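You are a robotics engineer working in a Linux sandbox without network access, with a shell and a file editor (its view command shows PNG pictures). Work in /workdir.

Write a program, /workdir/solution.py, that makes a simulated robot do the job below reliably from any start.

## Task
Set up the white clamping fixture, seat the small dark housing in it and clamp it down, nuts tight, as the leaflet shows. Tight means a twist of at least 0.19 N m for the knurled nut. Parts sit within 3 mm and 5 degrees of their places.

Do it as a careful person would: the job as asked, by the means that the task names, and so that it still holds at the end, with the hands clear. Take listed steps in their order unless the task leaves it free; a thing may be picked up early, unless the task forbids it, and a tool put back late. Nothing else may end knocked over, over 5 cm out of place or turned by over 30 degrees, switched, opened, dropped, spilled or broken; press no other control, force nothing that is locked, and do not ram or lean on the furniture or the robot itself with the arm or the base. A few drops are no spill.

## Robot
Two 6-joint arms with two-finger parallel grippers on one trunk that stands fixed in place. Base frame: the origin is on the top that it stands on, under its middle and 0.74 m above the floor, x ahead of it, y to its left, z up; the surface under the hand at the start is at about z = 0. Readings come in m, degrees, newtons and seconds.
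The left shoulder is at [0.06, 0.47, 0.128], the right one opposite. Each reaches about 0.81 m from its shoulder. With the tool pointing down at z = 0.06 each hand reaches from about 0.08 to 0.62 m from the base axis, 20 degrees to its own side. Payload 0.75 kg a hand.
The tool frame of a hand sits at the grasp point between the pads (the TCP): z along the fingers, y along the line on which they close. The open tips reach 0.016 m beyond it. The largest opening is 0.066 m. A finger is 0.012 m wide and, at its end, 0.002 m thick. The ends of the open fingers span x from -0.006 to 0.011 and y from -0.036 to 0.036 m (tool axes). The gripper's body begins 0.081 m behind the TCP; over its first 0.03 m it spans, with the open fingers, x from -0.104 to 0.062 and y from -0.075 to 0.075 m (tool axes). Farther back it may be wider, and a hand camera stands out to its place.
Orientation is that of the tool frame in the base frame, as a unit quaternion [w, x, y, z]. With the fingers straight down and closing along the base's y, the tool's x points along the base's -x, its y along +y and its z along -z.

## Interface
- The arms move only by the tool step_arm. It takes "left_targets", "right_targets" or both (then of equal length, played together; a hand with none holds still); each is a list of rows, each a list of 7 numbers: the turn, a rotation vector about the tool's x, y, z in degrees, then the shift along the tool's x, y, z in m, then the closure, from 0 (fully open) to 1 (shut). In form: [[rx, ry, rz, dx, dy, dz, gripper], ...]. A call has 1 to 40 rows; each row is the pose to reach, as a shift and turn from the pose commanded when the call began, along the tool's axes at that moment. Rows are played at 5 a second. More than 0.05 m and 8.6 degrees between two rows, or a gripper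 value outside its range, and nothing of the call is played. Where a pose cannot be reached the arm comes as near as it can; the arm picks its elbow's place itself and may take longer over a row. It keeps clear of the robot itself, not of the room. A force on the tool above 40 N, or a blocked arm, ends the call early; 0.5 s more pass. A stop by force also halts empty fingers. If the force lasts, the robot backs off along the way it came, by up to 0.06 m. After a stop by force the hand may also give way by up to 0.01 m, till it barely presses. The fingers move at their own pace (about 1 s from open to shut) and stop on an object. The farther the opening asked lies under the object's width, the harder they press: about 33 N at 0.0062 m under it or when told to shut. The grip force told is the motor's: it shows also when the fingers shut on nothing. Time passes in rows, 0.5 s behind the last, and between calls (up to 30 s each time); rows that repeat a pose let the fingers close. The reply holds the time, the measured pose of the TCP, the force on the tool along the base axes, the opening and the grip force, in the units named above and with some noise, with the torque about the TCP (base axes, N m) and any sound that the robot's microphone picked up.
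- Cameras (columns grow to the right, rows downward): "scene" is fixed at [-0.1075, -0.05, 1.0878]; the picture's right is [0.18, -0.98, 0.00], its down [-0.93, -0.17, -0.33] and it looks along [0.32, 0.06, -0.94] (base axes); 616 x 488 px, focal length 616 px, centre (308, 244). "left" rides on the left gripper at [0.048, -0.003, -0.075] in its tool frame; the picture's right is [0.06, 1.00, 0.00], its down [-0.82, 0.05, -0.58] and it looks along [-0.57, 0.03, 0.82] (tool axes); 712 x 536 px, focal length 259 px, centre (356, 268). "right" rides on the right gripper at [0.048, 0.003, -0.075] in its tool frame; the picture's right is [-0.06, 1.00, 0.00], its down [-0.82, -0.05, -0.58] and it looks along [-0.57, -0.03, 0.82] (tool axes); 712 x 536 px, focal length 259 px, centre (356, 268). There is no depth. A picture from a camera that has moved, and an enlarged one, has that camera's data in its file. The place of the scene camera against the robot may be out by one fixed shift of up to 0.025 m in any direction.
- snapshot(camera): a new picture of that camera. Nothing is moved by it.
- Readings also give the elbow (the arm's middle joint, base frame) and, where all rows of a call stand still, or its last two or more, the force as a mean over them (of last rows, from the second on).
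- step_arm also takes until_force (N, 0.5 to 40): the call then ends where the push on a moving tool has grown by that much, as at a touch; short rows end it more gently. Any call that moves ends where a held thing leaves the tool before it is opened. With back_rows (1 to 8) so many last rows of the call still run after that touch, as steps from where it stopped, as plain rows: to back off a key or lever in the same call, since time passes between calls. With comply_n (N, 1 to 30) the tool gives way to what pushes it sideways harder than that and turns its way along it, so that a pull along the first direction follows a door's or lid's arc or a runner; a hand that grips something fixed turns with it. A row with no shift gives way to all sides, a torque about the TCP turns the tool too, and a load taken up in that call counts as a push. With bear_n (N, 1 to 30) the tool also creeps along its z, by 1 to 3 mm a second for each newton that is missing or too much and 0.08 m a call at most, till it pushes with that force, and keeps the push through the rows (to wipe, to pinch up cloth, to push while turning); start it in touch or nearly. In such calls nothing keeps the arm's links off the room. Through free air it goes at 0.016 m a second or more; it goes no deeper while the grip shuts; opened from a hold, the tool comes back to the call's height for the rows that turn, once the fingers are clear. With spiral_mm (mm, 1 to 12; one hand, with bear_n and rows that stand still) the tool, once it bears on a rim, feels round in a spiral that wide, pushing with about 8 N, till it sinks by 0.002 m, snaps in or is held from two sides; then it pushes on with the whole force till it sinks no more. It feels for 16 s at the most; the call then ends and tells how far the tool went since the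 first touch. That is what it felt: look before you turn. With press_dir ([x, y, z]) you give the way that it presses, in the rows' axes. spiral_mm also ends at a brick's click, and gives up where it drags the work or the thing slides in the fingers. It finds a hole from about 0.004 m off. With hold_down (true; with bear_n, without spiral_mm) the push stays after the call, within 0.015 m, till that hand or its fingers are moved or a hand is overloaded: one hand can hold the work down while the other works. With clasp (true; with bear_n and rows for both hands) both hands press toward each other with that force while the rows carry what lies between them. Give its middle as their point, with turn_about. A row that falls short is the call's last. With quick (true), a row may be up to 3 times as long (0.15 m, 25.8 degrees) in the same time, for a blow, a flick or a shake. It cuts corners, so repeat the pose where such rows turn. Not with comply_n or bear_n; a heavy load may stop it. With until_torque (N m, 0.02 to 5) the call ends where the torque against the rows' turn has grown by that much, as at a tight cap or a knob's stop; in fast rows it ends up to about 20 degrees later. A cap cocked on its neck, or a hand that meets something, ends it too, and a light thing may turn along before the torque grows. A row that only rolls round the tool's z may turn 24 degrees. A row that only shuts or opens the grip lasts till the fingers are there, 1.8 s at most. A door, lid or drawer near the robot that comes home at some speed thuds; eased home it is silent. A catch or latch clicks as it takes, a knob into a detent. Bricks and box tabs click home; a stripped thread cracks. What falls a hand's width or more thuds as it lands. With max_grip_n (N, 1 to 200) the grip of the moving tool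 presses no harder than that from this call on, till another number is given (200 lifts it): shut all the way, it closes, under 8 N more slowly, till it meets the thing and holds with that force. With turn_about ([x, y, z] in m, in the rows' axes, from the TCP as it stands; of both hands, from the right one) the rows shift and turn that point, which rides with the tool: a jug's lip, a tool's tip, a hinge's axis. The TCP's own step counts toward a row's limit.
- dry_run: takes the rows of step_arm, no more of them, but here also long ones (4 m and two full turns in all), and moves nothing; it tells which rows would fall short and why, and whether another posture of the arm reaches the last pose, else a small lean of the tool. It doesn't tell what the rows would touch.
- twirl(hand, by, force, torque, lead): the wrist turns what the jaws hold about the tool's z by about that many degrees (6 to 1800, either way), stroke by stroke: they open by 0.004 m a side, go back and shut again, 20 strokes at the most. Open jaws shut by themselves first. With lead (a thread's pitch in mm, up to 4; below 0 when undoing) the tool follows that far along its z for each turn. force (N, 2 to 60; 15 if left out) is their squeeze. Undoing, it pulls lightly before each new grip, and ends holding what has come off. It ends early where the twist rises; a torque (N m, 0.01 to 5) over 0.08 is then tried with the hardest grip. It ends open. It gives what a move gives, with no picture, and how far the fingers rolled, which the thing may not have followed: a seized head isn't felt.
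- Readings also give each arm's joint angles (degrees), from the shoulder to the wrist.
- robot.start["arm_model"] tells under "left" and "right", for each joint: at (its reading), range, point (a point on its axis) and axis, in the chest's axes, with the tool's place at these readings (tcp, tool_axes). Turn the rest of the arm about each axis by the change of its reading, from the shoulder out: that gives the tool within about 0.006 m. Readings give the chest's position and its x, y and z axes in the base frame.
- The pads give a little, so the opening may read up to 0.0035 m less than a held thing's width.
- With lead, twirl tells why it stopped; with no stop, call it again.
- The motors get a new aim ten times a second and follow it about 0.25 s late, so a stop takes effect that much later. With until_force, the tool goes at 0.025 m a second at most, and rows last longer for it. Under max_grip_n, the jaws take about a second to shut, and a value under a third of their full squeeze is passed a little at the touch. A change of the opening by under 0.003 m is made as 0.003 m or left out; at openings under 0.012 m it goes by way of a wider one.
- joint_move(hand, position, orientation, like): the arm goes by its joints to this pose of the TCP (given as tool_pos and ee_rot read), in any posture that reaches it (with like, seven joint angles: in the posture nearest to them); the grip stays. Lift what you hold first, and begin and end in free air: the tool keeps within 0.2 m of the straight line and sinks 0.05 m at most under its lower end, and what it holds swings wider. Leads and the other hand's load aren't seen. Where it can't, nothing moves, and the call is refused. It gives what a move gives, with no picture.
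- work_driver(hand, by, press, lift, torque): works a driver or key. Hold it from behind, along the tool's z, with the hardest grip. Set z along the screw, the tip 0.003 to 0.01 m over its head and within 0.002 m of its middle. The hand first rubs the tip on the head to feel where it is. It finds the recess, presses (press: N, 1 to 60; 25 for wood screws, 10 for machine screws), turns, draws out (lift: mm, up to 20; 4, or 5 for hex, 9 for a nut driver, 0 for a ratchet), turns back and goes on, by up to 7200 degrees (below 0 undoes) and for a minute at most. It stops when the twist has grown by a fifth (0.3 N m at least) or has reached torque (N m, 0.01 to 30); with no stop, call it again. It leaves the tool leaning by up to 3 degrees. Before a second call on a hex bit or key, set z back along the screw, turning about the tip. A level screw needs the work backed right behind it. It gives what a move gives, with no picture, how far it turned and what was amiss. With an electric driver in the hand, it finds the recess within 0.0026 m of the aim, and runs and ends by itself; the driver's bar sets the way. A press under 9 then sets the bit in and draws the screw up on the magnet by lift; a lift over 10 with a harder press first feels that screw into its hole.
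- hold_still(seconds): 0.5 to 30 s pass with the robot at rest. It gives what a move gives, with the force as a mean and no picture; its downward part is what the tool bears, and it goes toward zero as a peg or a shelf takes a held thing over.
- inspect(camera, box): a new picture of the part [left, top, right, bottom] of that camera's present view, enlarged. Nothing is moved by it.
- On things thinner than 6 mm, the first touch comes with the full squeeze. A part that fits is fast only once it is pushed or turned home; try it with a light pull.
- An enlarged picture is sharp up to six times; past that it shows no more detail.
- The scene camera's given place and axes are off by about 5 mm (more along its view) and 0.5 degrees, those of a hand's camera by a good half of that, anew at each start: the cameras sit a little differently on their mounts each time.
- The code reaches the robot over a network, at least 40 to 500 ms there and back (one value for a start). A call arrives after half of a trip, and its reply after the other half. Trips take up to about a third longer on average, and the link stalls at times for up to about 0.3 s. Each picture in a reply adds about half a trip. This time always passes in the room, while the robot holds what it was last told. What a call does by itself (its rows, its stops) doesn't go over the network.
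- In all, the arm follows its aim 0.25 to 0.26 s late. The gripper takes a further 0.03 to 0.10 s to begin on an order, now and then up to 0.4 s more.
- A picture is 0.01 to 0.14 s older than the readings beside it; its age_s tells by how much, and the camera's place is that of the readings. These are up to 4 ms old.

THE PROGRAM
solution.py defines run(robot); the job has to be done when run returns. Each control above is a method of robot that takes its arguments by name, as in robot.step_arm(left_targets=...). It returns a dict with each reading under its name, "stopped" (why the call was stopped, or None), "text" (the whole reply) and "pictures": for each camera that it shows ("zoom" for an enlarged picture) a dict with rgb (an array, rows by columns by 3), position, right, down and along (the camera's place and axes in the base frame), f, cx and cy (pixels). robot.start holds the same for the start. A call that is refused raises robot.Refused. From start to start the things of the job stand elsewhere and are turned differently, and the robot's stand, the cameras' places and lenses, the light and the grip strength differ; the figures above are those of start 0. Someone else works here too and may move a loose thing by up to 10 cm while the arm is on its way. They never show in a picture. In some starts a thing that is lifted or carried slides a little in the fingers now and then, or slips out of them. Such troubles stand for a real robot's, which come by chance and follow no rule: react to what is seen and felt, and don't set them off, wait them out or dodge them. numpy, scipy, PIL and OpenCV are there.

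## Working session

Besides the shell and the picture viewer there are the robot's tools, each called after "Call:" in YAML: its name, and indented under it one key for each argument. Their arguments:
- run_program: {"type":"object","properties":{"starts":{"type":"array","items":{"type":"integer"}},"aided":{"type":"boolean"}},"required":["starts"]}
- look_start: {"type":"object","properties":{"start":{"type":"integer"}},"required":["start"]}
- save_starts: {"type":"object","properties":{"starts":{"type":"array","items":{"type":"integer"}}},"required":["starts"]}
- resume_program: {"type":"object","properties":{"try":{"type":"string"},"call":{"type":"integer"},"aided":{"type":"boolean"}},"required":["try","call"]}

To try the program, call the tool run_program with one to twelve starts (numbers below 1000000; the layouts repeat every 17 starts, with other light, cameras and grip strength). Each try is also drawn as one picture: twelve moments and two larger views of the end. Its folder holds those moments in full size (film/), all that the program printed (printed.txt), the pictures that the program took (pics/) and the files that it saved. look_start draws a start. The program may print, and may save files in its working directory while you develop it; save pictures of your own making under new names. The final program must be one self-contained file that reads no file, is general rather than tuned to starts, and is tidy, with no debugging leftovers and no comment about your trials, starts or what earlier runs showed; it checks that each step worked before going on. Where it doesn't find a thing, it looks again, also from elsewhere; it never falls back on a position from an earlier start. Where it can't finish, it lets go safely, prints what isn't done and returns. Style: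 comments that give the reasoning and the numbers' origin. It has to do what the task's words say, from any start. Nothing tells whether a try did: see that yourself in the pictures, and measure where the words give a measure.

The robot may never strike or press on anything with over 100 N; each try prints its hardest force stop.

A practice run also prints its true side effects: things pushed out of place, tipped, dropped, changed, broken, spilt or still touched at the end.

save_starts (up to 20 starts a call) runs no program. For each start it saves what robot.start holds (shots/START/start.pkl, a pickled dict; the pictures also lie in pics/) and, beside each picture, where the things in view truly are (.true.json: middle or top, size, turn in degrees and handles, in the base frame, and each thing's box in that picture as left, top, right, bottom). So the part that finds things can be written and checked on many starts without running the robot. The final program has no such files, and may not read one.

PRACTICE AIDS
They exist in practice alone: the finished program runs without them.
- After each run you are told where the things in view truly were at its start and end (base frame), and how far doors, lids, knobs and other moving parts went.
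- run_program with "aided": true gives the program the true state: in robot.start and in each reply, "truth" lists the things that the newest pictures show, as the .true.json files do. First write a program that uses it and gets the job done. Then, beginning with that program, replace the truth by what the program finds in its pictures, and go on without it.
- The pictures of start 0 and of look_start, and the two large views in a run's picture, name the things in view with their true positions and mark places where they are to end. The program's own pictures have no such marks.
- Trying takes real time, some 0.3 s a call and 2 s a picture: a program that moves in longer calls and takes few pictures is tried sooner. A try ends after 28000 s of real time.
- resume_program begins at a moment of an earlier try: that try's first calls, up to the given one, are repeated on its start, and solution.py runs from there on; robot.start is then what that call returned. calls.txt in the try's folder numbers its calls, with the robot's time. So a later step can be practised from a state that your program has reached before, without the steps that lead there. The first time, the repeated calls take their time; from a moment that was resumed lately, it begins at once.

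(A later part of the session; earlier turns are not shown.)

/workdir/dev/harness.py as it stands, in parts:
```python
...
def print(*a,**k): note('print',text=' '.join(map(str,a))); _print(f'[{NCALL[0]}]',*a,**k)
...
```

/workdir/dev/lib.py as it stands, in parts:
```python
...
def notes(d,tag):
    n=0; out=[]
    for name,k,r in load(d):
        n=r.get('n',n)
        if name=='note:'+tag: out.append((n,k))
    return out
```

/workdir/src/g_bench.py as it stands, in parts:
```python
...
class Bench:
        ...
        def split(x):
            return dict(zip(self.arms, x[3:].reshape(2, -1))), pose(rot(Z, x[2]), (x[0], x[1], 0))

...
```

```bash
cd /workdir; cat src/i_job.py
```

```text
# ---------------------------------------------------------------- the job

class Job:
    def __init__(self, robot):
        self.link = Link(robot)
        self.bench = Bench(self.link)
        self.parked = set()
        self.seated = {}
        self.lost_near = None
        self.rounds = 0  # of tightening
        self.steps = [('find the fixture and the parts', 'get_ready')]
        for seat in SEATS:
            if seat.kind is HOUSING:
                self.steps.append(('make room round the housing', 'clear_the_way'))
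            self.steps.append((f'put on a {seat.kind.name}', 'screw_on' if seat.kind is NUT else 'fill', seat))
        self.steps += [('tighten the nuts', 'tighten'), ('take the hands away', 'withdraw')]

    # -- moving

    def checked(self, arm, stopped):
        """Raises Trouble if a move was cut short or the part in the hand is gone."""
        if arm.part is not None and (arm.gap < 0.3 * min(arm.part.kind.width, 0.012) or 'left the' in (stopped or '')):
            part, arm.part = arm.part, None
            self.bench.loose.remove(part)
            self.lost_near = place(arm.tool()) * (1, 1, 0)
            raise Slip(f'the {part.kind.name} slipped out of the hand ({stopped})')
        if stopped:
            raise Trouble(f'the {arm.side} arm stopped: {stopped}')

    def line(self, arm, T, step=0.02, **options):
        self.checked(arm, arm.line(T, step, **options))

    def travel(self, arm, T, gap=None):
        """Takes the tool to a pose by a free way. Only one arm is out at a time; the other waits beside its foot."""
        for other in self.bench.arms:
            if other is not arm and self.parked:
                self.park(other)
        self.parked.discard(arm)
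        arm.renew_aim()
        self.checked(arm, arm.follow(Relief(self.bench.things()).route(arm, arm.within(arm.solve(T))), gap=gap))

    def park(self, arm):
        if arm not in self.parked:
            arm.renew_aim()
            T = pose(pointing_down(arm.outward * 10 * DEG), (0.28, arm.outward * 0.52, 0.28))
            self.checked(arm, arm.follow(Relief(self.bench.things()).route(arm, arm.solve(T))))
            self.parked.add(arm)

    # -- getting to know the bench

    def get_ready(self):
        bench = self.bench
        for arm in bench.arms:
            self.park(arm)
            bench.measure_fingers(arm)
        bench.fixture, bench.loose = None, []
        if not bench.upset:
            bench.survey()
        hidden = bench.fixture is None
        if hidden:
            self.look_for_fixture()
        for arm in bench.arms:
            self.calibrate(arm)
        if hidden:
            self.withdraw()
            bench.survey()
        self.search(KINDS)
        note('stock', parts=[(p.kind.name, p.T, p.score) for p in bench.loose], fixture=bench.fixture)  # DEV

    def look_for_fixture(self):
        """With the hands, from higher up than anything stands on the bench."""
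        for side, arm in itertools.product((0.18, 0.3, 0.42), self.bench.arms):
            self.travel(arm, pose(pointing_down(0), (0.28, arm.outward * side, 0.3)))
            fit = find_fixture(self.bench.look(arm))
            note('survey', support=fit.support, T=fit.T)  # DEV
            if fit.support > 0.65 and fit.points > 150:
                self.bench.fixture = on_mat(fit.T)
                return
        raise Trouble('the fixture is not to be seen')

    def calibrate(self, arm):
        """Looks at the fixture from six quite different postures, and learns from that where the hand truly is."""
        bench, good = self.bench, 0
        # Turn of the waist from the fixture, how far short of it and how high the wrist is, and the camera's yaw.
        for side, short, height, yaw in ((0, 0.04, 0.5, 0), (-16, 0.03, 0.43, 10), (0, 0.2, 0.4, -50),
                                         (16, 0.02, 0.44, -90), (-6, 0.03, 0.43, -160), (4, 0.02, 0.46, 45)):
            middle = apply(bench.fixture, 0.05 * Z)
            way = (middle - arm.shoulder) * (1, 1, 0)
            radius = min(length(way), np.sqrt(0.6 ** 2 - (height - arm.shoulder[2]) ** 2)) - short
            wrist = (arm.shoulder + radius * rot(Z, side * arm.outward * DEG) @ unit(way)) * (1, 1, 0) + height * Z
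            R = pointing(middle - wrist, heading(bench.fixture) + yaw * arm.outward * DEG)
            T = pose(R, wrist + arm.HAND * R[:, 2])
            if Relief(bench.things()).room(arm, arm.within(arm.solve(T))[None], arm.gap)[0] < 0.015:
                continue
            self.travel(arm, T)
            view = bench.look(arm)
            fit = bench.fit_fixture(view, [3 * DEG] * 3 + [0.02] * 3, (24, 16, 12, 8, 5, 3, 2))
            if fit.support < 0.65 or not good:
                fit = best_of([fit, find_fixture(view, bench.fixture)])
            if fit.support > 0.6 and fit.points > 150:
                bench.sight(arm, view, fit)
                bench.calibrate()
                good += 1
        if good < 3:
            raise Trouble(f'the {arm.side} hand does not see the fixture')

    def search(self, kinds):
        """Looks for the missing parts of these kinds: with the scene camera, then with the hands from place to place."""
        bench, near, self.lost_near = self.bench, self.lost_near, None
        for arm in bench.arms:
            self.park(arm)
        for point in box((0.12, 0.42), (-0.42, -0.14, 0.14, 0.42), [0]):
            bench.take_stock(bench.overview(point, 0.42), kinds)
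        # First where the robot's head, the studs and the housing hide most from the scene camera.
        places = np.vstack([box([0.1], (0.12, -0.12), [0]), apply(bench.fixture, box([0.11], (0.1, -0.2), [0])),
                            box((0.2, 0.42), (0.35, -0.35, 0.1, -0.1, 0.5, -0.5), [0]), box([0.03], (0.28, -0.28), [0])])
        if near is not None:
            places = np.vstack([near, places[length(places - near).argsort()]])
        for point in places:
            if not bench.lacking(kinds):
                break
            arm, T = viewpoint(bench, point, 0.19)
            if arm is not None:
                self.travel(arm, T, arm.OPENING)
                bench.take_stock(bench.look(arm), bench.lacking(kinds))

    # -- handling a part

    def look_at_load(self, arm, anew=False):
        """Measures how the part lies in the hand; it may have turned as the fingers shut, or slid since."""
        part, tool = arm.part, arm.tool()
        kind, T = part.kind, tool @ part.held
        view = self.bench.look(arm, apply(T, kind.height * Z), min(1.15 * kind.size + 0.02, 0.17))
        # Between the pads it can turn about the fingers' line and slide along them, and little else.
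        grip = apply(tool, TIP - 0.003 * Z)
        freedom = np.block([[axes(tool), np.zeros((3, 3))], [np.cross(axes(tool).T, place(T) - grip).T, axes(tool)]])
        freedom = freedom * np.r_[np.array([4, 6, 3]) * DEG, np.array([3, 0.5, 1.5]) * MM]
        spread = freedom @ freedom.T
        # Most likely it lies as it did. A wide search could take the edges of what is behind it for its own.
        fit = fit_shape(kind.shape, view, T, spread, view.pixels_for((1.2, 1, 0.8), place(T)))
        if anew or fit.support < 0.7:
            fit = best_of([fit, fit_part(view, kind, [T], spread)])
        if fit.support < 0.75:
            changes = [(0, turn, 0, shift, 0, 0) for turn, shift in ((1.2, 0), (-1.2, 0), (3, 0), (-3, 0), (0, 1.3), (0, -1.3))]
            guesses = [nudged(T, freedom @ change) for change in np.array(changes)]
            if anew and kind is not HOUSING:
                roll = np.arctan2(part.held[1, 2], -part.held[2, 2])
                guesses += [turned(T, rot(tool[:3, 0], flat - roll), apply(T, kind.height / 2 * Z))
                            for flat in ([0] if abs(roll) < 14 * DEG else [0, roll / 2, np.sign(roll) * np.pi / 2])]
            fit = best_of([fit, fit_part(view, kind, guesses, spread)])
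        note('load', kind=kind.name, before=part.held, after=inverse(tool) @ fit.T, support=fit.support, gap=arm.gap)  # DEV
        if fit.support > 0.35:
            part.held = inverse(tool) @ fit.T
        part.T = tool @ part.held
        return fit.support > 0.35

    def look_closely(self, arm, part):
        """Renews the pose of the part in front of the hand."""
        bench, kind = self.bench, part.kind
        stance, T = part.stance()
        view = bench.look(arm, apply(T, stance.height * Z), kind.size + 0.04)
        found = [seen for seen in find_parts(view, kind, bench.ground(), bench.upset, True)
                 if length((seen.middle - part.middle)[:2]) < 0.025]
        if not found:
            rolled = [T @ pose(p=way * MM * Y) for way in (range(-16, 17, 4) if stance is LYING_CUP else [0])]
            fit = fit_part(view, stance, rolled, [0.02, 0.02, 0.1, 0.005, 0.005, 0.003])
            note('again', kind=stance.name, support=fit.support, moved=difference(fit.T, T))  # DEV
            if fit.support > max(stance.sure, 0.6) and not mistaken(view, fit.T, kind):
                found = [Part(kind, fit.T @ inverse(T) @ part.T)]
        if not found:
            bench.doubt(part)
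            bench.take_stock(bench.look(arm), AMBER if kind in AMBER else [kind])
            self.lost_near = place(part.T) * (1, 1, 0) if bench.lacking([kind]) else None
            raise Trouble(f'the {kind.name} is not where it was seen')
        note('pick', kind=kind.name, before=part.T, after=found[0].T, tool=arm.tool())  # DEV
        part.T, part.doubts, part.score = found[0].T, 0, max(part.score, 1)
        bench.settle(part)

    def come_down(self, arm, z):
        """Lowers the fingertips to this level, and eases off if they press on what lies there."""
        self.checked(arm, arm.lower(TIP, z, 1.2 * MM))
        for _ in range(3):
            if arm.read('contact_force')[2] > arm.BUMP:
                arm.line(raised(arm.tool(), 0.5 * MM), free=False)

    def pick(self, arm, part, onward):
        """onward: what each of the part's grips will cost later on."""
        bench = self.bench
        for attempt in range(3):
            kind = part.stance()[0]
            tools, cost = picks(arm, Relief(bench.things(without=[part])), part)
            T, cost = cheapest(tools, cost + onward[:, None])
            if not np.isfinite(cost):
                raise Trouble(f'the {arm.side} hand can not get at the {kind.name}')
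            behind = T @ pose(p=-LOOK_BACK * Z)
            move = difference(behind, arm.tool())
            if attempt and length(move[3:]) < 0.015 and length(move[:3]) < 12 * DEG:
                break
            part.failed_grips.append(axes(T))  # till it has worked
            self.travel(arm, behind, arm.OPENING if kind is HOUSING else kind.gap)
            part.failed_grips.pop()
            self.look_closely(arm, part)
        part.failed_grips.append(axes(T))
        # Stop just over the part, correct, then go down.
        over = kind.height - kind.tips + 3 * MM
        self.line(arm, raised(T, over), gap=kind.gap)
        arm.trim(raised(T, over), TIP, 0.7 * MM if kind.round else 1.2 * MM)
        # Heights are known to some 2 mm only. So for a thin part the tips aim lower, and stop on what it lies on.
        self.come_down(arm, apply(T, TIP)[2] - max(0, 6.5 * MM - (kind.height - kind.tips)))
        if apply(arm.tool(), TIP)[2] - apply(T, TIP)[2] > max(4 * MM, 0.6 * (kind.height - kind.tips)):
            raise Trouble(f'the fingers do not get down beside the {kind.name}')
        if arm.grip(kind.width - 4 * MM if kind is PAD else 0):
            arm.line(raised(arm.tool(), 1 * MM), free=False)
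            arm.grip(kind.width - 4 * MM if kind is PAD else 0)
        note('grip', kind=kind.name, want=T, got=arm.tool(), gap=arm.gap, force=arm.read('grasp_force'), F=arm.read('contact_force'))  # DEV
        if not 0.3 * min(kind.width, 0.012) < arm.gap < kind.width + 5 * MM or arm.read('grasp_force') < 3:
            raise Trouble(f'the fingers shut to {arm.gap / MM:.0f} mm on the {kind.name}')
        part.failed_grips.pop()
        held = inverse(arm.tool()) @ part.T
        if part.kind.round:
            held = held @ pose(rot(Z, np.arctan2(held[1, 1], held[1, 0])))  # its x is put along the fingers' line
        middle = apply(held, part.kind.height / 2 * Z if kind is not HOUSING else apply(inverse(part.T) @ T, TIP))
        arm.part, part.held = part, shifted(held, -middle[1] * Y)
        self.line(arm, raised(arm.tool(), 0.015), 0.008, free=False)
        self.line(arm, raised(arm.tool(), 0.03 if kind is HOUSING else 0.015))
        self.look_at_load(arm, anew=True)

    def let_go(self, arm, part, away):
        """Opens the fingers a little and shifts them away."""
        arm.part, part.T, part.held = None, arm.tool() @ part.held, None
        arm.grip(HOUSING.gap if part.kind is HOUSING else min(arm.gap + LET_GO, arm.OPENING))
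        self.line(arm, shifted(arm.tool(), away), free=False)

    def put_down(self, arm, taker, onward=0):
        part, T = arm.part, resting_place(self.bench, arm, taker, onward)
        self.travel(arm, raised(T, 0.025))
        held = part.held
        self.look_at_load(arm)
        T = T @ held @ inverse(part.held)
        T = raised(T, -apply(T, lowest_points(arm))[:, 2].min())
        self.line(arm, raised(T, 0.008), 0.01)
        # From a rolled hand it would slide down the lower finger and tumble, so it is pressed on the mat first.
        self.come_down(arm, apply(T, TIP)[2] - 6 * MM * abs(T[2, 1]))
        self.let_go(arm, part, -0.03 * T[:3, 2])  # along the fingers: one of them may be under the part
        part.T = on_mat(part.T) if tilt(part.T) < 60 * DEG else part.T
        part.handed_over_by, part.failed_grips = None if taker is arm else arm, []

    def aim_at(self, arm, seat, fixture):
        """The tool pose, nearest to the present one, that has the held part in its seat."""
        part, goal = arm.part, fixture @ seat.T
        turn = wrap(heading(arm.tool() @ part.held) - heading(goal), 2 * np.pi / len(seat.kind.turns))
        yaw = heading(arm.tool() @ part.held) - heading(goal) - (0 if seat.kind.round else turn)
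        return goal @ pose(rot(Z, yaw)) @ inverse(part.held)

    def line_up(self, arm, seat, planned):
        """From the hover, brings the part to just over its entry. Returns the tool's pose for the seated part.

        Part and fixture are measured by the same camera from the same spot, so that the arm's errors cancel.
        """
        bench, part = self.bench, arm.part
        self.look_at_load(arm)
        view = bench.look(arm)
        view.ignore(part.kind.shape, part.T)
        fit = bench.fit_fixture(view)
        fixture = fit.T if fit.support > 0.5 else bench.fixture
        T = self.aim_at(arm, seat, fixture)
        note('aim', kind=part.kind.name, fixture=bench.fixture, local=fit.T, support=fit.support, points=fit.points, T=T)  # DEV
        room = Relief(bench.things()).room(arm, arm.solve(raised(T, np.array([seat.release, seat.entry]))), arm.gap)
        if length(difference(T, planned)[:2]) > (12 if room.min() > 0 else 2) * DEG:
            raise Trouble(f'the {part.kind.name} has turned in the fingers')
        if apart(T, arm.tool()) > 4 * MM:
            self.line(arm, raised(T, seat.hover))
        self.line(arm, raised(T, seat.entry + 4 * MM), 0.008)
        if part.kind is HOUSING:
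            self.look_at_load(arm)
            T = self.aim_at(arm, seat, fixture)
        return T

    def feed_in(self, arm, seat, planned):
        """Takes the part from the hover down to where it is let go."""
        part, kind = arm.part, seat.kind
        for attempt in range(6):
            T = self.line_up(arm, seat, planned)
            held = part.held

            def height():
                return (arm.tool() @ held)[2, 3] - (T @ held)[2, 3]

            # Later tries feel round the place, in case the pictures are misread in the same way each time.
            arm.trim(shifted(T, (attempt > 1) * 1.2 * MM * rot(Z, 1.6 * attempt) @ X), place(held), 0.5 * MM)
            # The arm is soft, about 1 N a mm: a part that is caught on the entry is pressed gently, and stays high.
            depth = max(seat.entry - 8 * MM, seat.release)
            self.checked(arm, arm.lower(place(held), (T @ held)[2, 3] + depth, 3 * MM))
            note('enter', kind=kind.name, short=height() - seat.inside, off=difference(arm.tool() @ held, T @ held), force=arm.read('contact_force'))  # DEV
            # Or it tips over in the fingers. The tilt of a round part is hard to measure.
            if height() < seat.inside and (kind is PAD or not self.look_at_load(arm) or tilt(part.T) < (20 if kind.round else 10) * DEG):
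                break
            self.line(arm, raised(arm.tool(), seat.hover - height()), free=False)
        else:
            raise Trouble(f'the {kind.name} does not go in')
        part.held = held
        if depth > seat.release + 0.1 * MM:
            self.line(arm, raised(T, seat.release), 0.012, free=False)
        note('seated', kind=kind.name, short=height() - seat.release, off=difference(arm.tool() @ part.held, T @ part.held), force=arm.read('contact_force'))  # DEV

    def insert(self, arm, seat, planned):
        part = arm.part
        self.travel(arm, raised(planned, seat.hover))
        try:
            self.feed_in(arm, seat, planned)
        except Slip:
            # It may well have fallen into its seat.
            self.bench.loose.append(part)
            self.lost_near = None
        clear = planned[2, 3] + min(seat.hover, seat.entry + 0.02) + 0.01
        self.let_go(arm, part, max(clear - arm.tool()[2, 3], 0.005) * Z)
        self.confirm(arm, part, seat)

    def is_at(self, arm, kind, goal):
        """Whether the hand sees a part at this pose on the fixture. The fixture, seen from the same spot, refines the calibration."""
        bench = self.bench
        arm.grip(arm.OPENING)
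        view = bench.look(arm)
        fit = bench.fit_fixture(view)
        if fit.support > 0.6 and fit.points > 100:
            bench.sight(arm, view, fit)
            bench.calibrate()
        goal = bench.fixture @ goal
        view = bench.look(arm, apply(goal, kind.height * Z), min(1.15 * kind.size + 0.02, 0.17))
        if kind is PAD:
            # Down in the cup its edge is in the shade, but its colour shows.
            share = np.average(view.colour('red'), weights=kind.shape.silhouette(view, goal) * (1 - view.blind) + 1e-6)
            note('pad', share=share)  # DEV
            return share > 0.2
        fit = fit_part(view, kind, [goal], [0.05, 0.05, 0.03, 0.001, 0.001, 0.004])
        note('confirm', kind=kind.name, support=fit.support, error=difference(fit.T, goal), points=fit.points)  # DEV
        return fit.support > 0.5

    def confirm(self, arm, part, seat):
        """Checks in a picture that the part is in its seat; if it is not seen there, once more from another side."""
        bench, kind = self.bench, seat.kind
        goal = raised(seat.T, THREAD_START - seat.T[2, 3]) if kind is NUT else seat.T
        part.T = bench.fixture @ goal
        bench.loose.remove(part)
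        bench.placed.append(part)
        self.seated[seat] = part
        if not self.is_at(arm, kind, goal):
            arm, T = viewpoint(bench, apply(part.T, kind.height * Z), max(0.05, 0.2 - part.T[2, 3]), unlike=arm.tool())
            if arm is not None:
                self.travel(arm, T, arm.OPENING)
            if arm is None or not self.is_at(arm, kind, goal):
                self.write_off(seat)

    def write_off(self, seat):
        part = self.seated.pop(seat)
        self.bench.placed.remove(part)
        self.lost_near = place(part.T) * (1, 1, 0)
        raise Trouble(f'the {part.kind.name} is not in its place')

    def fill(self, seat):
        """Brings one part to its seat, by way of the mat if no single grip does for both ends."""
        bench, kind = self.bench, seat.kind
        for _ in range(7):
            if seat in self.seated:
                return
            if self.lost_near is not None or all(part.doubts for part in bench.spare(kind)):
                self.search([kind])
            arm, part, onward, seater, later = choose(bench, seat)
            self.pick(arm, part, onward)
            T, cost = cheapest(*placings(arm, Relief(bench.things()), seat, bench.fixture, part.held[None]))
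            note('plan', kind=kind.name, side=arm.side, cost=cost, relay=later.min() + RELAY, slant=slant(T))  # DEV
            if cost <= later.min() + RELAY + 0.5:
                return self.insert(arm, seat, T)
            self.put_down(arm, seater, later)
        raise Trouble(f'no grip of the {kind.name} suits its place')

    def clear_the_way(self):
        for arm, part in hemmed_in(self.bench):
            self.pick(arm, part, np.zeros(len(grips(part.kind))))
            self.put_down(arm, arm)

    # -- nuts

    def wind(self, arm, seat, level, step):
        """Turns a nut down to this level, by this angle a row, or till it begins to bear.

        The wrist alone turns, stroke by stroke, while the nut slides down between the pads. (The robot's own twirl
        lets this soft arm sink with every stroke.) The turns, counted from the thread's start, tell the nut's
        height better than a picture from above.
        """
        nut, end = self.seated[seat], 160 * DEG
        while nut.T[2, 3] > level + 0.05 * MM and not nut.bears:
            self.checked(arm, arm.play([arm.aim] + [arm.spun(-end)] * 3, [NUT.gap] * 3 + [0]))
            if arm.gap < NUT.width / 2 and nut.T[2, 3] > THREAD_START - THREAD_LEAD:
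                self.write_off(seat)
            self.check_nut_grip(arm)
            stroke = min(2 * np.pi * (nut.T[2, 3] - level) / THREAD_LEAD, 2 * end)
            stopped = arm.play(np.linspace(arm.aim, arm.spun(stroke - end), 2 + int(stroke / step))[1:], until_torque=0.18)
            nut.T = raised(nut.T, -THREAD_LEAD * (arm.joints()[5] + end) / (2 * np.pi))
            note('stroke', z=nut.T[2, 3] / MM, tip=apply(arm.tool(), TIP * Z) / MM, slant=slant(arm.tool()) / DEG, gap=arm.gap / MM, F=arm.read('contact_force'), M=arm.twist, stopped=stopped and stopped[:30])  # DEV
            nut.bears = 'torque' in (stopped or '') and nut.T[2, 3] < seat.T[2, 3] + 4 * MM
            self.checked(arm, None if nut.bears else stopped)

    def check_nut_grip(self, arm):
        if abs(arm.gap - NUT.width) > 5 * MM:
            raise Trouble(f'the fingers shut to {arm.gap / MM:.0f} mm on a nut')

    def draw_tight(self, arm, nut):
        """Turns a nut in small steps till it is tight. Returns how far it has given since it last was, or infinity.

        A stop on torque comes so late that the fingers would roll off a tight nut; so the twist is read at rest.
        The knurl grips best with the fingers turned as they were the last time.
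        """
        before, nut.tight_at = nut.tight_at, None
        start = -50 * DEG if before is None else wrap(before, np.pi) - 8 * DEG
        self.checked(arm, arm.play([arm.aim, arm.spun(start - 10 * DEG), arm.spun(start), arm.spun(start)], NUT.gap))
        friction = arm.twist
        self.checked(arm, arm.grip(0))
        self.check_nut_grip(arm)
        most, best = 0, start
        for spin in np.arange(start + 4 * DEG, min(start + 100 * DEG, 164 * DEG), 4 * DEG):
            self.checked(arm, arm.play([arm.spun(spin)] * 2))
            twist = arm.twist - friction
            most, best = max((most, best), (twist, spin))
            note('step', angle=(spin - start) / DEG, spin=(arm.joints()[5] - start) / DEG, twist=twist, friction=friction, gap=arm.gap / MM, F=arm.read('contact_force'), yaw=[t['yaw'] for t in self.link.state.get('truth', []) if 'nut' in t['name'] and length(t['centre'] - place(arm.tool())) < 0.03])  # DEV
            # 0.19 N m are asked for, and the reading is good to some 0.03. Where the twist falls again, the pads slip.
            if twist > 0.28 or most > max(0.24, twist + 0.09):
                nut.tight_at = best
                break
        return np.inf if before is None or nut.tight_at is None else best - start - 8 * DEG

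    def turn_nut(self, seat, level, firmly):
        """Turns a nut down to this level; firmly: and draws it tight if it bears. Returns how far it gave then."""
        nut, angle = self.seated[seat], np.inf
        arm, T = round_stud(self.bench, nut, THREAD_START - MM, self.bench.arms)
        _, above = round_stud(self.bench, nut, THREAD_START + NUT.height + 8 * MM, [arm])
        self.travel(arm, above, NUT.gap)
        arm.trim(above, TIP * Z, 1.2 * MM)
        self.line(arm, T, 0.008)
        arm.trim(T, 0.008 * Z, 0.7 * MM)
        self.wind(arm, seat, level, (10 if firmly else 23) * DEG)
        if firmly and nut.bears:
            angle = self.draw_tight(arm, nut)
        arm.grip(NUT.gap)
        self.checked(arm, arm.follow(arm.straight(pose(axes(above) @ rot(Z, arm.joints()[5] - arm.solve(above)[5]), place(above))), 0.015, free=False))
        note('nut', k=SEATS.index(seat) - 13, z=nut.T[2, 3] / MM, angle=angle / DEG, bears=nut.bears)  # DEV
        return angle

    def screw_on(self, seat):
        """Puts a nut on and runs it down to just over its washer."""
        self.fill(seat)
        self.turn_nut(seat, seat.T[2, 3] + MM, False)

    def tighten(self):
        """The bars rock on the housing, and the housing on its soft pad. So the nuts are drawn down crosswise,
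        a millimetre a round, till none of them gives any more."""
        seats = [SEATS[k] for k in (-4, -1, -3, -2)]
        while self.rounds < 9:
            given = [self.turn_nut(seat, seat.T[2, 3] - self.rounds * MM, True) for seat in seats]
            self.rounds += 1
            if max(given) < 14 * DEG:
                return
        raise Trouble('the nuts do not get tight')

    # -- the whole job

    def recover(self):
        """Frees the hands after a step has gone wrong."""
        for arm in self.bench.arms:
            if arm not in self.parked:
                if arm.part is None:
                    arm.grip(min(arm.gap + 0.012, arm.OPENING))
                arm.line(raised(arm.tool(), 0.03), free=False)
                if arm.part is not None:
                    self.put_down(arm, arm)

    def persist(self, step, *arguments, tries=8):
        for attempt in range(tries):
            try:
                if attempt:
                    self.recover()
                return step(*arguments)
            except Trouble as trouble:
                if attempt == tries - 1:
                    raise
                print(f'Trying again: {trouble}.')
                self.bench.upset = True

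    def give_up(self, trouble):
        left = collections.Counter(step[0] for step in self.steps)
        print(f'Giving up: {trouble}. Not done:', '; '.join(what + f' ({n} times)' * (n > 1) for what, n in left.items()) + '.')
        for step in (self.recover, self.withdraw):
            try:
                self.persist(step, tries=2)
            except Trouble as trouble:
                print(f'The hands are not clear: {trouble}.')

    def withdraw(self):
        for arm in self.bench.arms:
            self.park(arm)

    def work(self):
        while self.steps:
            checkpoint(self, self.steps[0][0])  # DEV
            _, step, *arguments = self.steps[0]
            self.persist(getattr(self, step), *arguments)
            self.steps.pop(0)


def run(robot):
    job = Job(robot)
    try:
        job.work()
    except Trouble as trouble:
        job.give_up(trouble)
```

```bash
cd /workdir; cat src/c_things.py; cat dev/t70.py dev/t71.py dev/x21.py
```

```text
# ---------------------------------------------------------------- the things of the job
# All sizes are in mm and were measured in enlarged pictures of the parts. A part's frame sits in the
# middle of its underside, with x along its length; the fixture's sits on the bench between the studs.

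STUDS = [(x, y) for y in (78, -78) for x in (29, -29)]
STUD_TOP, PLATE_TOP, BLOCK_TOP = 173, 20, 89
CUP_HOLE = (-8, -8.3)
NOSE = (5.5, -8.2)
TIP = np.array([3.5, 0, 16]) * MM  # midway between the fingertips, in the tool's frame


def bolt_heads():
    return [(lathe([(3.5, PLATE_TOP), (3.5, PLATE_TOP + 3)], bolt, 12), Shape.DARK) for bolt in itertools.product((-58, 58), (-212, 114))]


def fixture_shape():
    solids = [(slab(70, 175, 8, (0, PLATE_TOP - 0.6), (0, -49)), Shape.UNSEEN)]
    solids += bolt_heads()
    solids += [(box((-40, 40), (y - 9, y + 9), (PLATE_TOP, BLOCK_TOP)), Shape.ANY) for y in (-78, 78)]
    for stud in STUDS:
        solids += [(lathe([(3.8, BLOCK_TOP), (3.8, 155.5)], stud, 16), Shape.ANY),
                   (lathe([(4, 155), (4, 170.5), (3, STUD_TOP)], stud, 16), Shape.ANY)]
    return Shape(solids, [(rounded_box(70, 175, 8, PLATE_TOP, (0, -49)), Z, Shape.BRIGHT),
                          (ring(10.1, PLATE_TOP - 0.6, CUP_HOLE), Z, Shape.DARK),
                          (ring(20.8, PLATE_TOP - 0.6, (-5.3, -168.6)), Z, Shape.DARK)])


def strap_shape(thickness, colour, *extra):
    """A 78 x 14 mm strap with two stud holes; seen from either face."""
    holes = [(ring(4.9, z, (x, 0)), side, Shape.ANY) for x in (-29, 29) for z, side in ((thickness, Z), (0, -Z))]
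    return Shape([(slab(38.75, 6.75, 2, (0, thickness)), Shape.COLOUR), *extra], holes, colour)


def saddle_shape():
    horn = np.array([(x, y, z) for x, z in ((0, 6), (18, 24), (21, 24), (21, 6)) for y in (-7, 7)], float)
    return strap_shape(6, 'blue', (horn, Shape.COLOUR), (horn * (-1, 1, 1), Shape.COLOUR))


FLANGE = np.array([(-21.5, 50.8), (-5.5, 50.8), (1.5, 49.2), (36.5, 32.6), (40.3, 29), (45.2, 18.5), (46.3, 13),
                   (46.3, -14), (44.8, -19.5), (40, -29.5), (36.8, -32.3), (2, -50), (-3, -51), (-21, -51),
                   (-25.5, -49.7), (-44.2, -30.5), (-49.3, -18.5), (-50.7, -12), (-50.7, 11), (-49.2, 17.5),
                   (-42.8, 32), (-39.8, 36), (-26.5, 49)])
OPENING = np.array([(-18, 43), (-6, 43), (-1.5, 41.8), (31.5, 26.3), (34.3, 23.5), (37.3, 16.8), (38.2, 12),
                    (38.2, -12.5), (37.2, -17), (34.6, -23), (32, -25.5), (0, -42), (-4, -43.1), (-18.5, -43.1),
                    (-22, -42), (-37, -26), (-41.6, -17), (-42.8, -11), (-42.8, 11), (-41.8, 15.5), (-36.5, 27),
                    (-34, 30.3), (-22, 41.8)])


def housing_shape():
    """Black on the whole, so only the bright machined flange and its two lugs count as edges."""
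    long_lug = np.array([(-50.7, -7.5), (-60, -7.3), (-70, -3.3), (-72.2, 0), (-70, 3.2), (-60, 7.1), (-50.7, 7.4)])
    short_lug = np.array([(46.3, 7.5), (55.7, 7.4), (61.6, 5.3), (63.6, 0), (61.6, -5.1), (55.7, -7.1), (46.3, -7.4)])
    outline = np.vstack([FLANGE[:7], short_lug, FLANGE[7:18], long_lug, FLANGE[18:]])
    bowl = np.vstack([at_level(FLANGE, 119.6), at_level(0.95 * FLANGE, 85), ring(24, 45, NOSE, 12)])
    tubes = lathe([(19, -84), (19, 84)], n=12)[:, [2, 1, 0]] + (0, 0, 100)
    solids = [bowl, tubes, lathe([(20, 0), (22, 45)], NOSE, 12)]
    return Shape([(solid, Shape.UNSEEN) for solid in solids],
                 [(at_level(outline, 120), Z, Shape.BRIGHT), (at_level(OPENING, 120), Z, Shape.DARK)])


def finger_shape(gap):
    """Both fingers in the tool frame: a wedge that thins to the tip, and the bow at its root."""
    wedge = np.array([(8.5, 0, 16), (-1.5, 0, 16), (8.5, 1.5, 16), (-1.5, 1.5, 16),
                      (21.7, 4.3, -41), (22.5, 17.6, -40), (-18.9, 2.5, -58), (-18.9, 22, -58)])
    bow = np.array([(x, y, z) for x, z in ((22, -41), (27.5, -46), (28.5, -53), (26, -80), (-20, -80), (-20, -56))
                    for y in (2.5, 28)])
    return Shape([((solid + (0, gap / MM / 2, 0)) * (1, side, 1), contrast)
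                  for solid, contrast in ((wedge, Shape.DARK), (bow, Shape.UNSEEN)) for side in (1, -1)])


LOW = 0.045  # the housing's bowl spreads out above this height; all other parts are lower


class Kind:
    """A kind of part.

    width: across the grip. tips: height of the fingertips over its underside. symmetry: how many turns about
    its upright axis look alike. sure: the share of its outline that a picture has to confirm.
    """

    def __init__(self, name, count, shape, width, tips, symmetry, sure):
        self.name, self.count, self.shape, self.sure = name, count, shape, sure
        self.width, self.tips = width * MM, tips * MM
        self.gap = min(self.width + (22 if symmetry == 1 else 14) * MM, 0.066)  # of the fingers on their way down
        self.size = 2 * length(shape.corners[:, :2]).max()
        self.foot = length(shape.corners[shape.corners[:, 2] <= LOW, :2]).max()
        self.height = shape.corners[:, 2].max()
        self.round = symmetry > 2
        self.turns = pose(rot(Z, np.arange(symmetry) * 2 * np.pi / symmetry))


ROUND = 24  # a round part is tried in steps of 15 degrees
CUP = Kind('locating cup', 1, Shape([(lathe([(26.8, 10), (26.8, 28.6)]), Shape.UNSEEN), (lathe([(9.8, 0), (9.8, 10)]), Shape.UNSEEN)],
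                                    [(ring(26.6, 29), Z, Shape.ANY), (ring(22.2, 29), Z, Shape.ANY)]), 54, 16, ROUND, 0.6)
PAD = Kind('nose pad', 1, Shape([(lathe([(19.5, 0), (19.5, 3)]), Shape.COLOUR)], [(ring(5.7, 3), Z, Shape.ANY)], 'red'), 39, 0, ROUND, 0.4)
PACKING = Kind('packing piece', 2, strap_shape(6, 'amber'), 14, 0, 2, 0.45)
SADDLE = Kind('vee saddle', 2, saddle_shape(), 14, 0, 2, 0.45)
HOUSING = Kind('housing', 1, housing_shape(), 8, 104, 1, 0.6)
BAR = Kind('clamp bar', 2, strap_shape(12, 'amber'), 14, 4.5, 2, 0.45)
WASHER = Kind('thick washer', 4, Shape([(lathe([(11, 0), (11, 4.5), (10.5, 5)]), Shape.UNSEEN)],
                                       [(ring(10.6, 5), Z, Shape.ANY), (ring(4.7, 4.9), Z, Shape.ANY)]), 22, 0, ROUND, 0.8)
NUT = Kind('knurled nut', 4, Shape([(lathe([(12.4, 5), (12.4, 18.3), (11.9, 19)]), Shape.ANY), (lathe([(9, 0), (9, 5)]), Shape.UNSEEN)],
                                   [(ring(11.8, 19), Z, Shape.ANY), (ring(4.6, 18.8), Z, Shape.ANY)]), 25.5, 3, ROUND, 0.62)
KINDS = CUP, PAD, PACKING, SADDLE, HOUSING, BAR, WASHER, NUT
STRAPS, AMBER = (PACKING, SADDLE, BAR), (PACKING, BAR)


def laid(corners, radius):
    """A round piece, laid on its side along x."""
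    return corners[:, ::-1] + (0, 0, radius)


# A part that has toppled is gripped like a kind of its own: a nut by its knurl, a saddle across its horns. For one on
# its side, that kind's x points to the part's top, and its z goes through the part's axis at the height given.
LYING_NUT = Kind('nut on its side', 0, Shape(
    [(laid(lathe(profile), 12.5), Shape.ANY) for profile in ([(12.5, -7), (12.5, 7)], [(8, -12), (8, -7)])],
    [(laid(ring(4.4, end), 12.5), np.sign(end) * X, Shape.DARK) for end in (7, -12)]), 25.5, 6, 2, 0.77)
LYING_CUP = Kind('cup on its side', 0, Shape(
    [(laid(lathe(profile), 27), Shape.ANY) for profile in ([(26.8, -9), (26.8, 9.5)], [(9.8, -19), (9.8, -9)])],
    [(laid(ring(22.2, 10), 27), X, Shape.ANY)]), 54, 21, 2, 0.6)
LYING_SADDLE = Kind('saddle on its side', 0, Shape([(box((-15, 9), (-39, 39), (0, 14)), Shape.UNSEEN)]), 42, 2, 2, 1)
LYING = {NUT: (LYING_NUT, 12 * MM), CUP: (LYING_CUP, 19 * MM), SADDLE: (LYING_SADDLE, 15 * MM)}
INVERTED = {NUT: Kind('nut on its head', 0, Shape([(lathe([(12.4, 0.7), (12.4, 13.5)]), Shape.ANY), (lathe([(8.9, 14), (8.9, 18.8)]), Shape.UNSEEN)],
                                                  [(ring(8.8, 19), Z, Shape.ANY), (ring(4.6, 18.8), Z, Shape.ANY)]), 25.5, 3, ROUND, 0.62),
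            CUP: Kind('cup on its head', 0, Shape([(lathe([(26.8, 0), (26.8, 18.6)]), Shape.UNSEEN)],
                                                  [(ring(26.6, 19), Z, Shape.ANY), (ring(9.6, 29), Z, Shape.ANY)]), 54, 5, ROUND, 0.6)}

FIXTURE, BOLTS = fixture_shape(), Shape(bolt_heads())
# What is fixed round the fixture, in its frame: the pad's rack with its pedestal, the packing pieces' rack, the
# walls behind and to the left, and the next station with its own parts and leaflet.
NEXT_STATION = -330
BENCH_EDGE = -45  # in the base frame; the mat ends just behind the robot's pole
STATION = Shape([(solid, Shape.UNSEEN) for solid in (
    box((45, 115), (157, 289), (0, 12)), lathe([(15, 0), (15, 22)], (80, 257), 12), box((-45, 0), (172, 262), (0, 8)),
    box((365, 500), (-1200, 1100), (0, 900)), box((-700, 500), (995, 1100), (0, 900)),
    box((-48, 72), (-390, -335), (0, 65)), box((-150, 60), (-1200, -420), (0, 60)), box((60, 160), (-1200, -435), (0, 130)),
    np.array([(x, y, z) for x, z in ((140, 0), (290, 270), (365, 0)) for y in (-1200, -455)], float))])
# The leaflet is an A3 board that leans back by 30 degrees on a stand; its frame sits in the middle of its foot.
LEAFLET = Shape([(np.array([(x + back, y, z) for x, z in ((0, 5), (150, 265)) for back in (0, 2) for y in (-212, 212)], float),
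                  Shape.BRIGHT), (np.array([(x, y, z) for x, z in ((4, 0), (154, 260), (200, 0)) for y in (-205, 205)], float),
                                  Shape.UNSEEN)])
# The robot's own pole, which leans back, and the feet of its arms, in the base frame.
STAND = Shape([(solid, Shape.UNSEEN) for solid in (
    lathe([(44, 0), (44, 12), (28, 40)], n=12), np.vstack([ring(20, 0, n=12), ring(20, 600, (-180, 0), 12)]),
    *[lathe(profile, (60, y), 12) for y in (-470, 470) for profile in ([(108, 0), (108, 15)], [(72, 0), (72, 150)])])])


class Part:
    """One part and where it is. held: its pose in the tool's frame while it is carried."""

    def __init__(self, kind, T, score=1.0):
        self.kind, self.T, self.score = kind, T, score
        self.held = None
        self.doubts = 0  # how often a close look has found nothing here
        self.handed_over_by = None  # the arm that has put it down for the other one
        self.failed_grips = []  # the tool's axes
        self.bears = False  # of a nut: it has come down on its washer
        self.tight_at = None  # of a nut: the wrist's spin at which it was last found tight

    @property
    def middle(self):
        return apply(self.T, self.kind.height / 2 * Z)

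    def stance(self):
        """The kind as which it is to be gripped, and that kind's pose."""
        if self.kind not in LYING or tilt(self.T) < 60 * DEG:
            return self.kind, self.T
        if self.kind in INVERTED and tilt(self.T) > 135 * DEG:
            return INVERTED[self.kind], pose(p=apply(self.T, self.kind.height * Z))
        kind, height = LYING[self.kind]
        return kind, pose(rot(Z, np.arctan2(self.T[1, 2], self.T[0, 2])), apply(self.T, height * Z) - kind.height / 2 * Z)


class Seat:
    """Where a part belongs, in the fixture's frame.

    Heights are those of the part's underside: at the hover it is free of everything, at the entry it meets
    what guides it, a lead lower it is surely in, and at the release the fingers let go.
    """

    def __init__(self, kind, centre, z, entry, hover=None, lead=4.5, release=None, yaw=0):
        self.kind, self.T = kind, pose(rot(Z, yaw * DEG), np.r_[centre, z] * MM)
        self.entry, self.inside = (entry - z) * MM, (entry - lead - z) * MM
        self.hover = self.entry + 14 * MM if hover is None else (hover - z) * MM
        self.release = 0.5 * MM if release is None else (release - z) * MM


THREAD_START, THREAD_LEAD = 168.3 * MM, 1.25 * MM  # a nut slides this far down its M8 stud without being turned

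# In the leaflet's order. The fingers don't fit into the cup, so the pad is let go in its mouth; over a packing
# piece the hand's body would come down on the studs, so it slides the last 4 mm by itself.
SEATS = [Seat(CUP, CUP_HOLE, 11, PLATE_TOP), Seat(PAD, CUP_HOLE, 24.5, 40, lead=-3.5, release=40),
         *[Seat(PACKING, (0, y), BLOCK_TOP, STUD_TOP, release=BLOCK_TOP + 4) for y in (78, -78)],
         *[Seat(SADDLE, (0, y), 95, STUD_TOP, release=97) for y in (78, -78)],
         Seat(HOUSING, (0.2, -2.8), 27, 39, hover=105, yaw=-90),
         *[Seat(BAR, (0, y), 143.5, STUD_TOP, release=144.5) for y in (78, -78)],
         *[Seat(WASHER, stud, 155.5, STUD_TOP, release=159) for stud in STUDS],
         *[Seat(NUT, stud, 160.5, STUD_TOP, lead=1.7, release=165) for stud in STUDS]]
from lib import *
ims=[]
for a in sys.argv[1:]:
    s,n=a.split('@'); (v,k,tr),=view_at(s,[int(n)])
    green=v.smooth[...,1]; grey = 1 - np.max([v.colour(name) for name in View.COLOURS], 0)
    top=TopView(v,.0125,.002); radius=np.hypot(*top.stencil(.025))
    sp=grey*(green<np.average(green,weights=v.colour('mat')+1e-9))
    score=top.match(top.redraw(sp),(1,radius<.009),(-1,(radius>.019)&(radius<.025)))
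    print(a,score.max(),[(np.round(p.middle,3),round(float(p.score),3)) for p in find_lying_nuts(v)],v.mat)
    ims.append(cv2.resize(np.hstack([v.rgb,np.dstack([sp*255,grey*128,v.blind*255]).astype(np.uint8)]),(640,240),interpolation=cv2.INTER_AREA))
while len(ims)%2: ims.append(ims[0]*0)
cv2.imwrite('/workdir/tmp/a.png',np.vstack([np.hstack(ims[i:i+2]) for i in range(0,len(ims),2)])[:,:,::-1])
from lib import *
from multiprocessing import Pool
def shade(v,T,kind):
    m=(kind.shape.silhouette(v,T)>0)&(v.blind==0); g=v.smooth[...,1]
    near=(cv2.dilate(m.astype(np.uint8),np.ones((2*v.pixels_for([12],place(T))[0]+1,)*2,np.uint8))>0)&~m&(v.blind==0)
    if m.sum()<5: return (np.nan,)*2
    return np.median(g[m])/np.average(g,weights=v.colour('mat')+1e-9), np.median(g[m])/np.percentile(g[near],70)
def one(d):
    L,st,V=views_of(d); B=Bench(Link(types.SimpleNamespace(start=st))); out=[]
    F={}
    for n,k in notes(d,'found'):
        if k['kind'] in('knurled nut','thick washer') and k['support']>.75: F.setdefault(n,[]).append(k)
    for k,p in V:
        if p['n'] in F:
            v=mkview(B,k,p)
            for f in F[p['n']]:
                t=[t for t in p.get('truth') or [] if length(np.array(t['centre'][:2])-f['T'][:2,3])<.012]
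                if t and t[0]['centre'][2]<.03: out.append((t[0]['name'],f['kind'],k['side']=='scene',*shade(v,f['T'],NUT if 'nut' in f['kind'] else WASHER)))
    return out
if __name__=='__main__':
    ds=[d.split('/')[-1] for d in sorted(glob.glob('/workdir/runs/027*')+glob.glob('/workdir/runs/023*')+glob.glob('/workdir/runs/030*'))]
    with Pool(2) as P: A=sum(P.map(one,ds),[])
    for key in sorted({a[:3] for a in A}):
        x=np.array([a[3:] for a in A if a[:3]==key]); print(key,len(x),np.nanpercentile(x[:,0],[0,2,10,50,90,98,100]).round(2),np.nanpercentile(x[:,1],[0,2,10,50,90,98,100]).round(2))


def truth_of(job,kind,near):
    job.bench.overview(near,0.3)
    ts=[t for t in job.link.state.get('truth',[]) if kind.name.split()[-1] in t['name']]
    ts=[t for t in ts if length((np.array(t['centre'])-near)[:2])<0.12]
    return [(t['centre'],t['yaw'],t['tilt']) for t in sorted(ts,key=lambda t:length((np.array(t['centre'])-near)[:2]))[:1]]
def best_pick(job,parts):
    b=job.bench
    return min(((picks(arm,Relief(b.things(without=[p])),p)[1].min(),i,j) for i,arm in enumerate(b.arms) for j,p in enumerate(parts)))
def flipped(T,kind): return T@pose(rot(X,np.pi),kind.height*Z)
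def invert(job,kind):
    b=job.bench; parts=b.spare(kind); c,i,j=best_pick(job,parts); arm,part=b.arms[i],parts[j]
    job.pick(arm,part,np.where(np.abs(LEANS)>40*DEG,0,20.))
    job.look_at_load=lambda *a,**k:True
    try:
        part.held=flipped(part.held,kind); job.put_down(arm,arm); part.T=flipped(part.T,kind)
        b.upset=True
        job.look_closely(arm,part); print(kind.name,'side',truth_of(job,kind,part.middle),np.round(part.middle,3))
        S=part.stance()[1]; fake=lambda T:turned(T,rot(Z,np.pi),place(S))
        real=part.T; part.T=fake(real)
        def look(arm,part,f=job.look_closely):
            part.T=fake(part.T); f(arm,part); part.T=turned(part.T,rot(Z,np.pi),place(part.stance()[1]))
        job.look_closely=look
        job.pick(arm,part,np.zeros(19))
        h=LYING[kind][1]; part.held=part.held@pose(p=(2*h-kind.height)*Z)
        job.put_down(arm,arm)
    finally:
        job.__dict__.pop('look_at_load'); job.__dict__.pop('look_closely',None)
    b.loose.remove(part); job.lost_near=place(part.T); return place(part.T)
def right_it(job,kind,spot):
    b=job.bench
    job.search([kind]); print(kind.name,'truth',truth_of(job,kind,spot))
    parts=sorted(b.spare(kind),key=lambda p:length(place(p.T)-spot))[:1]
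    print('  found',[(np.round(p.middle,3),round(tilt(p.T)/DEG),round(p.score,2)) for p in parts])
    if not parts or length(place(parts[0].T)-spot)>0.12: return
    for k in range(3):
        c,i,j=best_pick(job,parts); arm,part=b.arms[i],parts[j]
        job.pick(arm,part,np.zeros(19)); job.put_down(arm,arm); job.park(arm)
        print('  after',truth_of(job,kind,place(part.T)),np.round(part.middle,3),round(tilt(part.T)/DEG))
        if tilt(part.T)<.1: break
def _run(robot):
    job=Job(robot); job.persist(job.get_ready)
    print('fixture',np.round(place(job.bench.fixture),4),round(heading(job.bench.fixture)/DEG,2),'leaflet',np.round(place(job.bench.leaflet),3),'lacking',[k.name for k in job.bench.lacking(KINDS)])
    for kind in (CUP,NUT):
        try:
            spot=invert(job,kind)
            job.persist(right_it,job,kind,spot,tries=2)
        except Trouble as t:
            print('failed',kind.name,t); job.persist(job.recover,tries=2)
```

```bash
cd /workdir/dev; cat lib.py | head -80; cat > t72.py <<'E'
from lib import *
G={}
for d in sorted(glob.glob('/workdir/runs/02[3-9]*')+glob.glob('/workdir/runs/030*')):
    d=d.split('/')[-1]
    try:
        for n,k in notes(d,'grip'): G.setdefault(k['kind'],[]).append((k['gap']*1000,k['force']))
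    except Exception as e: print(d,e)
for k,v in G.items():
    v=np.array(v); print(k,len(v),np.percentile(v[:,0],[0,2,10,50,90,98,100]).round(1),np.percentile(v[:,1],[0,50,100]).round(0))
E
time python t72.py
```

```text
import sys; sys.path.insert(0,'/workdir/dev')
from util import *
import types, glob, json, time
def note(*a,**k): pass
def checkpoint(*a,**k): pass
for f in sorted(glob.glob('/workdir/src/*.py')): exec(compile(open(f).read(),f,'exec'))
np.set_printoptions(suppress=True,linewidth=170,precision=3)
def shot(s):
    st=pickle.load(open(f'/workdir/shots/{s}/start.pkl','rb')); T={}
    for c in ('scene','left','right'):
        for t in json.load(open(f'/workdir/shots/{s}/pics/000_{c}.true.json'))['things']: T[(t['name'],tuple(t['centre']))]=t
    return st,list(T.values())
def draw(v,shape,T,im=None,col=(0,255,0),sp=4):
    im=v.rgb.copy() if im is None else im
    for u in shape.edge_points(v,T,sp)[1]: cv2.circle(im,tuple(np.round(u*16).astype(int)),10,col,-1,cv2.LINE_AA,4)
    return im
def views_of(d):
    """(meta, picture) for every picture that has a view note"""
    L=load(d); out=[]; last=None
    for n,k,r in L:
        if r['pictures'] and n!='start': last=list(r['pictures'].values())[0]; last['truth']=r.get('truth'); last['n']=r.get('n')
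        if n=='note:view': out.append((k,last))
    st=L[0][2]
    for p in st['pictures'].values(): img(p)
    return L,st,out
def mkview(B,k,p):
    img(p); v=View(p,k['T'],B.mats[k['side']])
    if k['side']!='scene': v.ignore(finger_shape(k['gap']),k['tool'],1.2*MM/.1*v.f)
    return v
TRUTH={'locating cup':CUP,'nose pad':PAD,'small axle housing':HOUSING,'brass packing piece':PACKING,'vee saddle':SADDLE,'clamp bar':BAR,'thick washer':WASHER,'knurled nut':NUT}
def true_pose(t):
    k=TRUTH[t['name']]; yaw=t['yaw']+(90 if k in (PACKING,SADDLE,BAR) else 0)
    return pose(rot(Z,yaw*DEG),np.array(t['centre'])-[0,0,k.height/2])
def anchored(run,s):
    """views of a stage-1 run with cameras anchored at the true fixture"""
    import os
    c=f'/workdir/tmp/anch_{run}_{s}.pkl'
    L,st,V=views_of(f'{run}_start{s}'); B=Bench(Link(types.SimpleNamespace(start=st))); tr=shot(s%17)[1]
    F=pose(p=np.array([t for t in tr if t['name']=='nose pad'][0]['centre'])*[1,1,0]+[-.08,-.257,0]); B.fixture=F
    vs=[mkview(B,*x) for x in V[2:]]
    if os.path.exists(c): Ts=pickle.load(open(c,'rb'))
    else:
        T=F@inverse(find_fixture(vs[0],F).T)@vs[0].T
        for v in vs[:10]: v.T=T
        f=fit_shape(FIXTURE,vs[1:10],F,[.02]*6,(8,5,3,2)); T=F@inverse(f.T)@T
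        Ts=[T]*10+[F@inverse(find_fixture(v,F).T)@v.T for v in vs[10:]]; pickle.dump(Ts,open(c,'wb'))
    for v,T in zip(vs,Ts): v.T=T
    return B,vs,tr
def view_at(d,ns):
    L,st,V=views_of(d); B=Bench(Link(types.SimpleNamespace(start=st)))
    out={p['n']:(mkview(B,k,p),k,p.get('truth')) for k,p in V if p['n'] in ns}
    return [out[n] for n in ns]
def notes(d,tag):
    n=0; out=[]
    for name,k,r in load(d):
        n=r.get('n',n)
        if name=='note:'+tag: out.append((n,k))
    return out
locating cup 37 [52.6 52.7 52.8 53.4 53.6 53.6 53.6] [22. 32. 34.]
nose pad 45 [35.7 35.8 36.  37.  38.6 38.6 38.7] [ 3. 12. 22.]
packing piece 113 [ 0.   5.1  5.2 13.2 13.4 13.6 13.9] [22. 32. 34.]
vee saddle 71 [13.2 13.2 13.3 13.5 13.7 13.7 13.9] [21. 31. 34.]
housing 20 [6.  6.  6.  6.2 6.5 7.2 7.6] [22. 30. 33.]
clamp bar 71 [ 0.   4.6 13.4 13.6 13.7 13.9 13.9] [17. 32. 34.]
thick washer 100 [19.1 19.4 19.4 20.3 20.8 21.  24.2] [22. 29. 34.]
knurled nut 102 [23.  23.  23.1 24.4 24.9 25.1 25.1] [22. 30. 34.]
saddle on its side 2 [40.9 40.9 40.9 40.9 40.9 40.9 40.9] [33. 33. 33.]
nut on its side 9 [18.9 19.6 22.2 23.2 23.7 25.3 25.7] [22. 33. 33.]
nut on its head 1 [4.6 4.6 4.6 4.6 4.6 4.6 4.6] [22. 22. 22.]
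cup on its side 3 [52.6 52.6 52.6 52.8 53.4 53.6 53.6] [27. 33. 33.]
cup on its head 1 [53.6 53.6 53.6 53.6 53.6 53.6 53.6] [33. 33. 33.]
real	0m8.262s
user	0m6.858s
sys	0m1.173s
```

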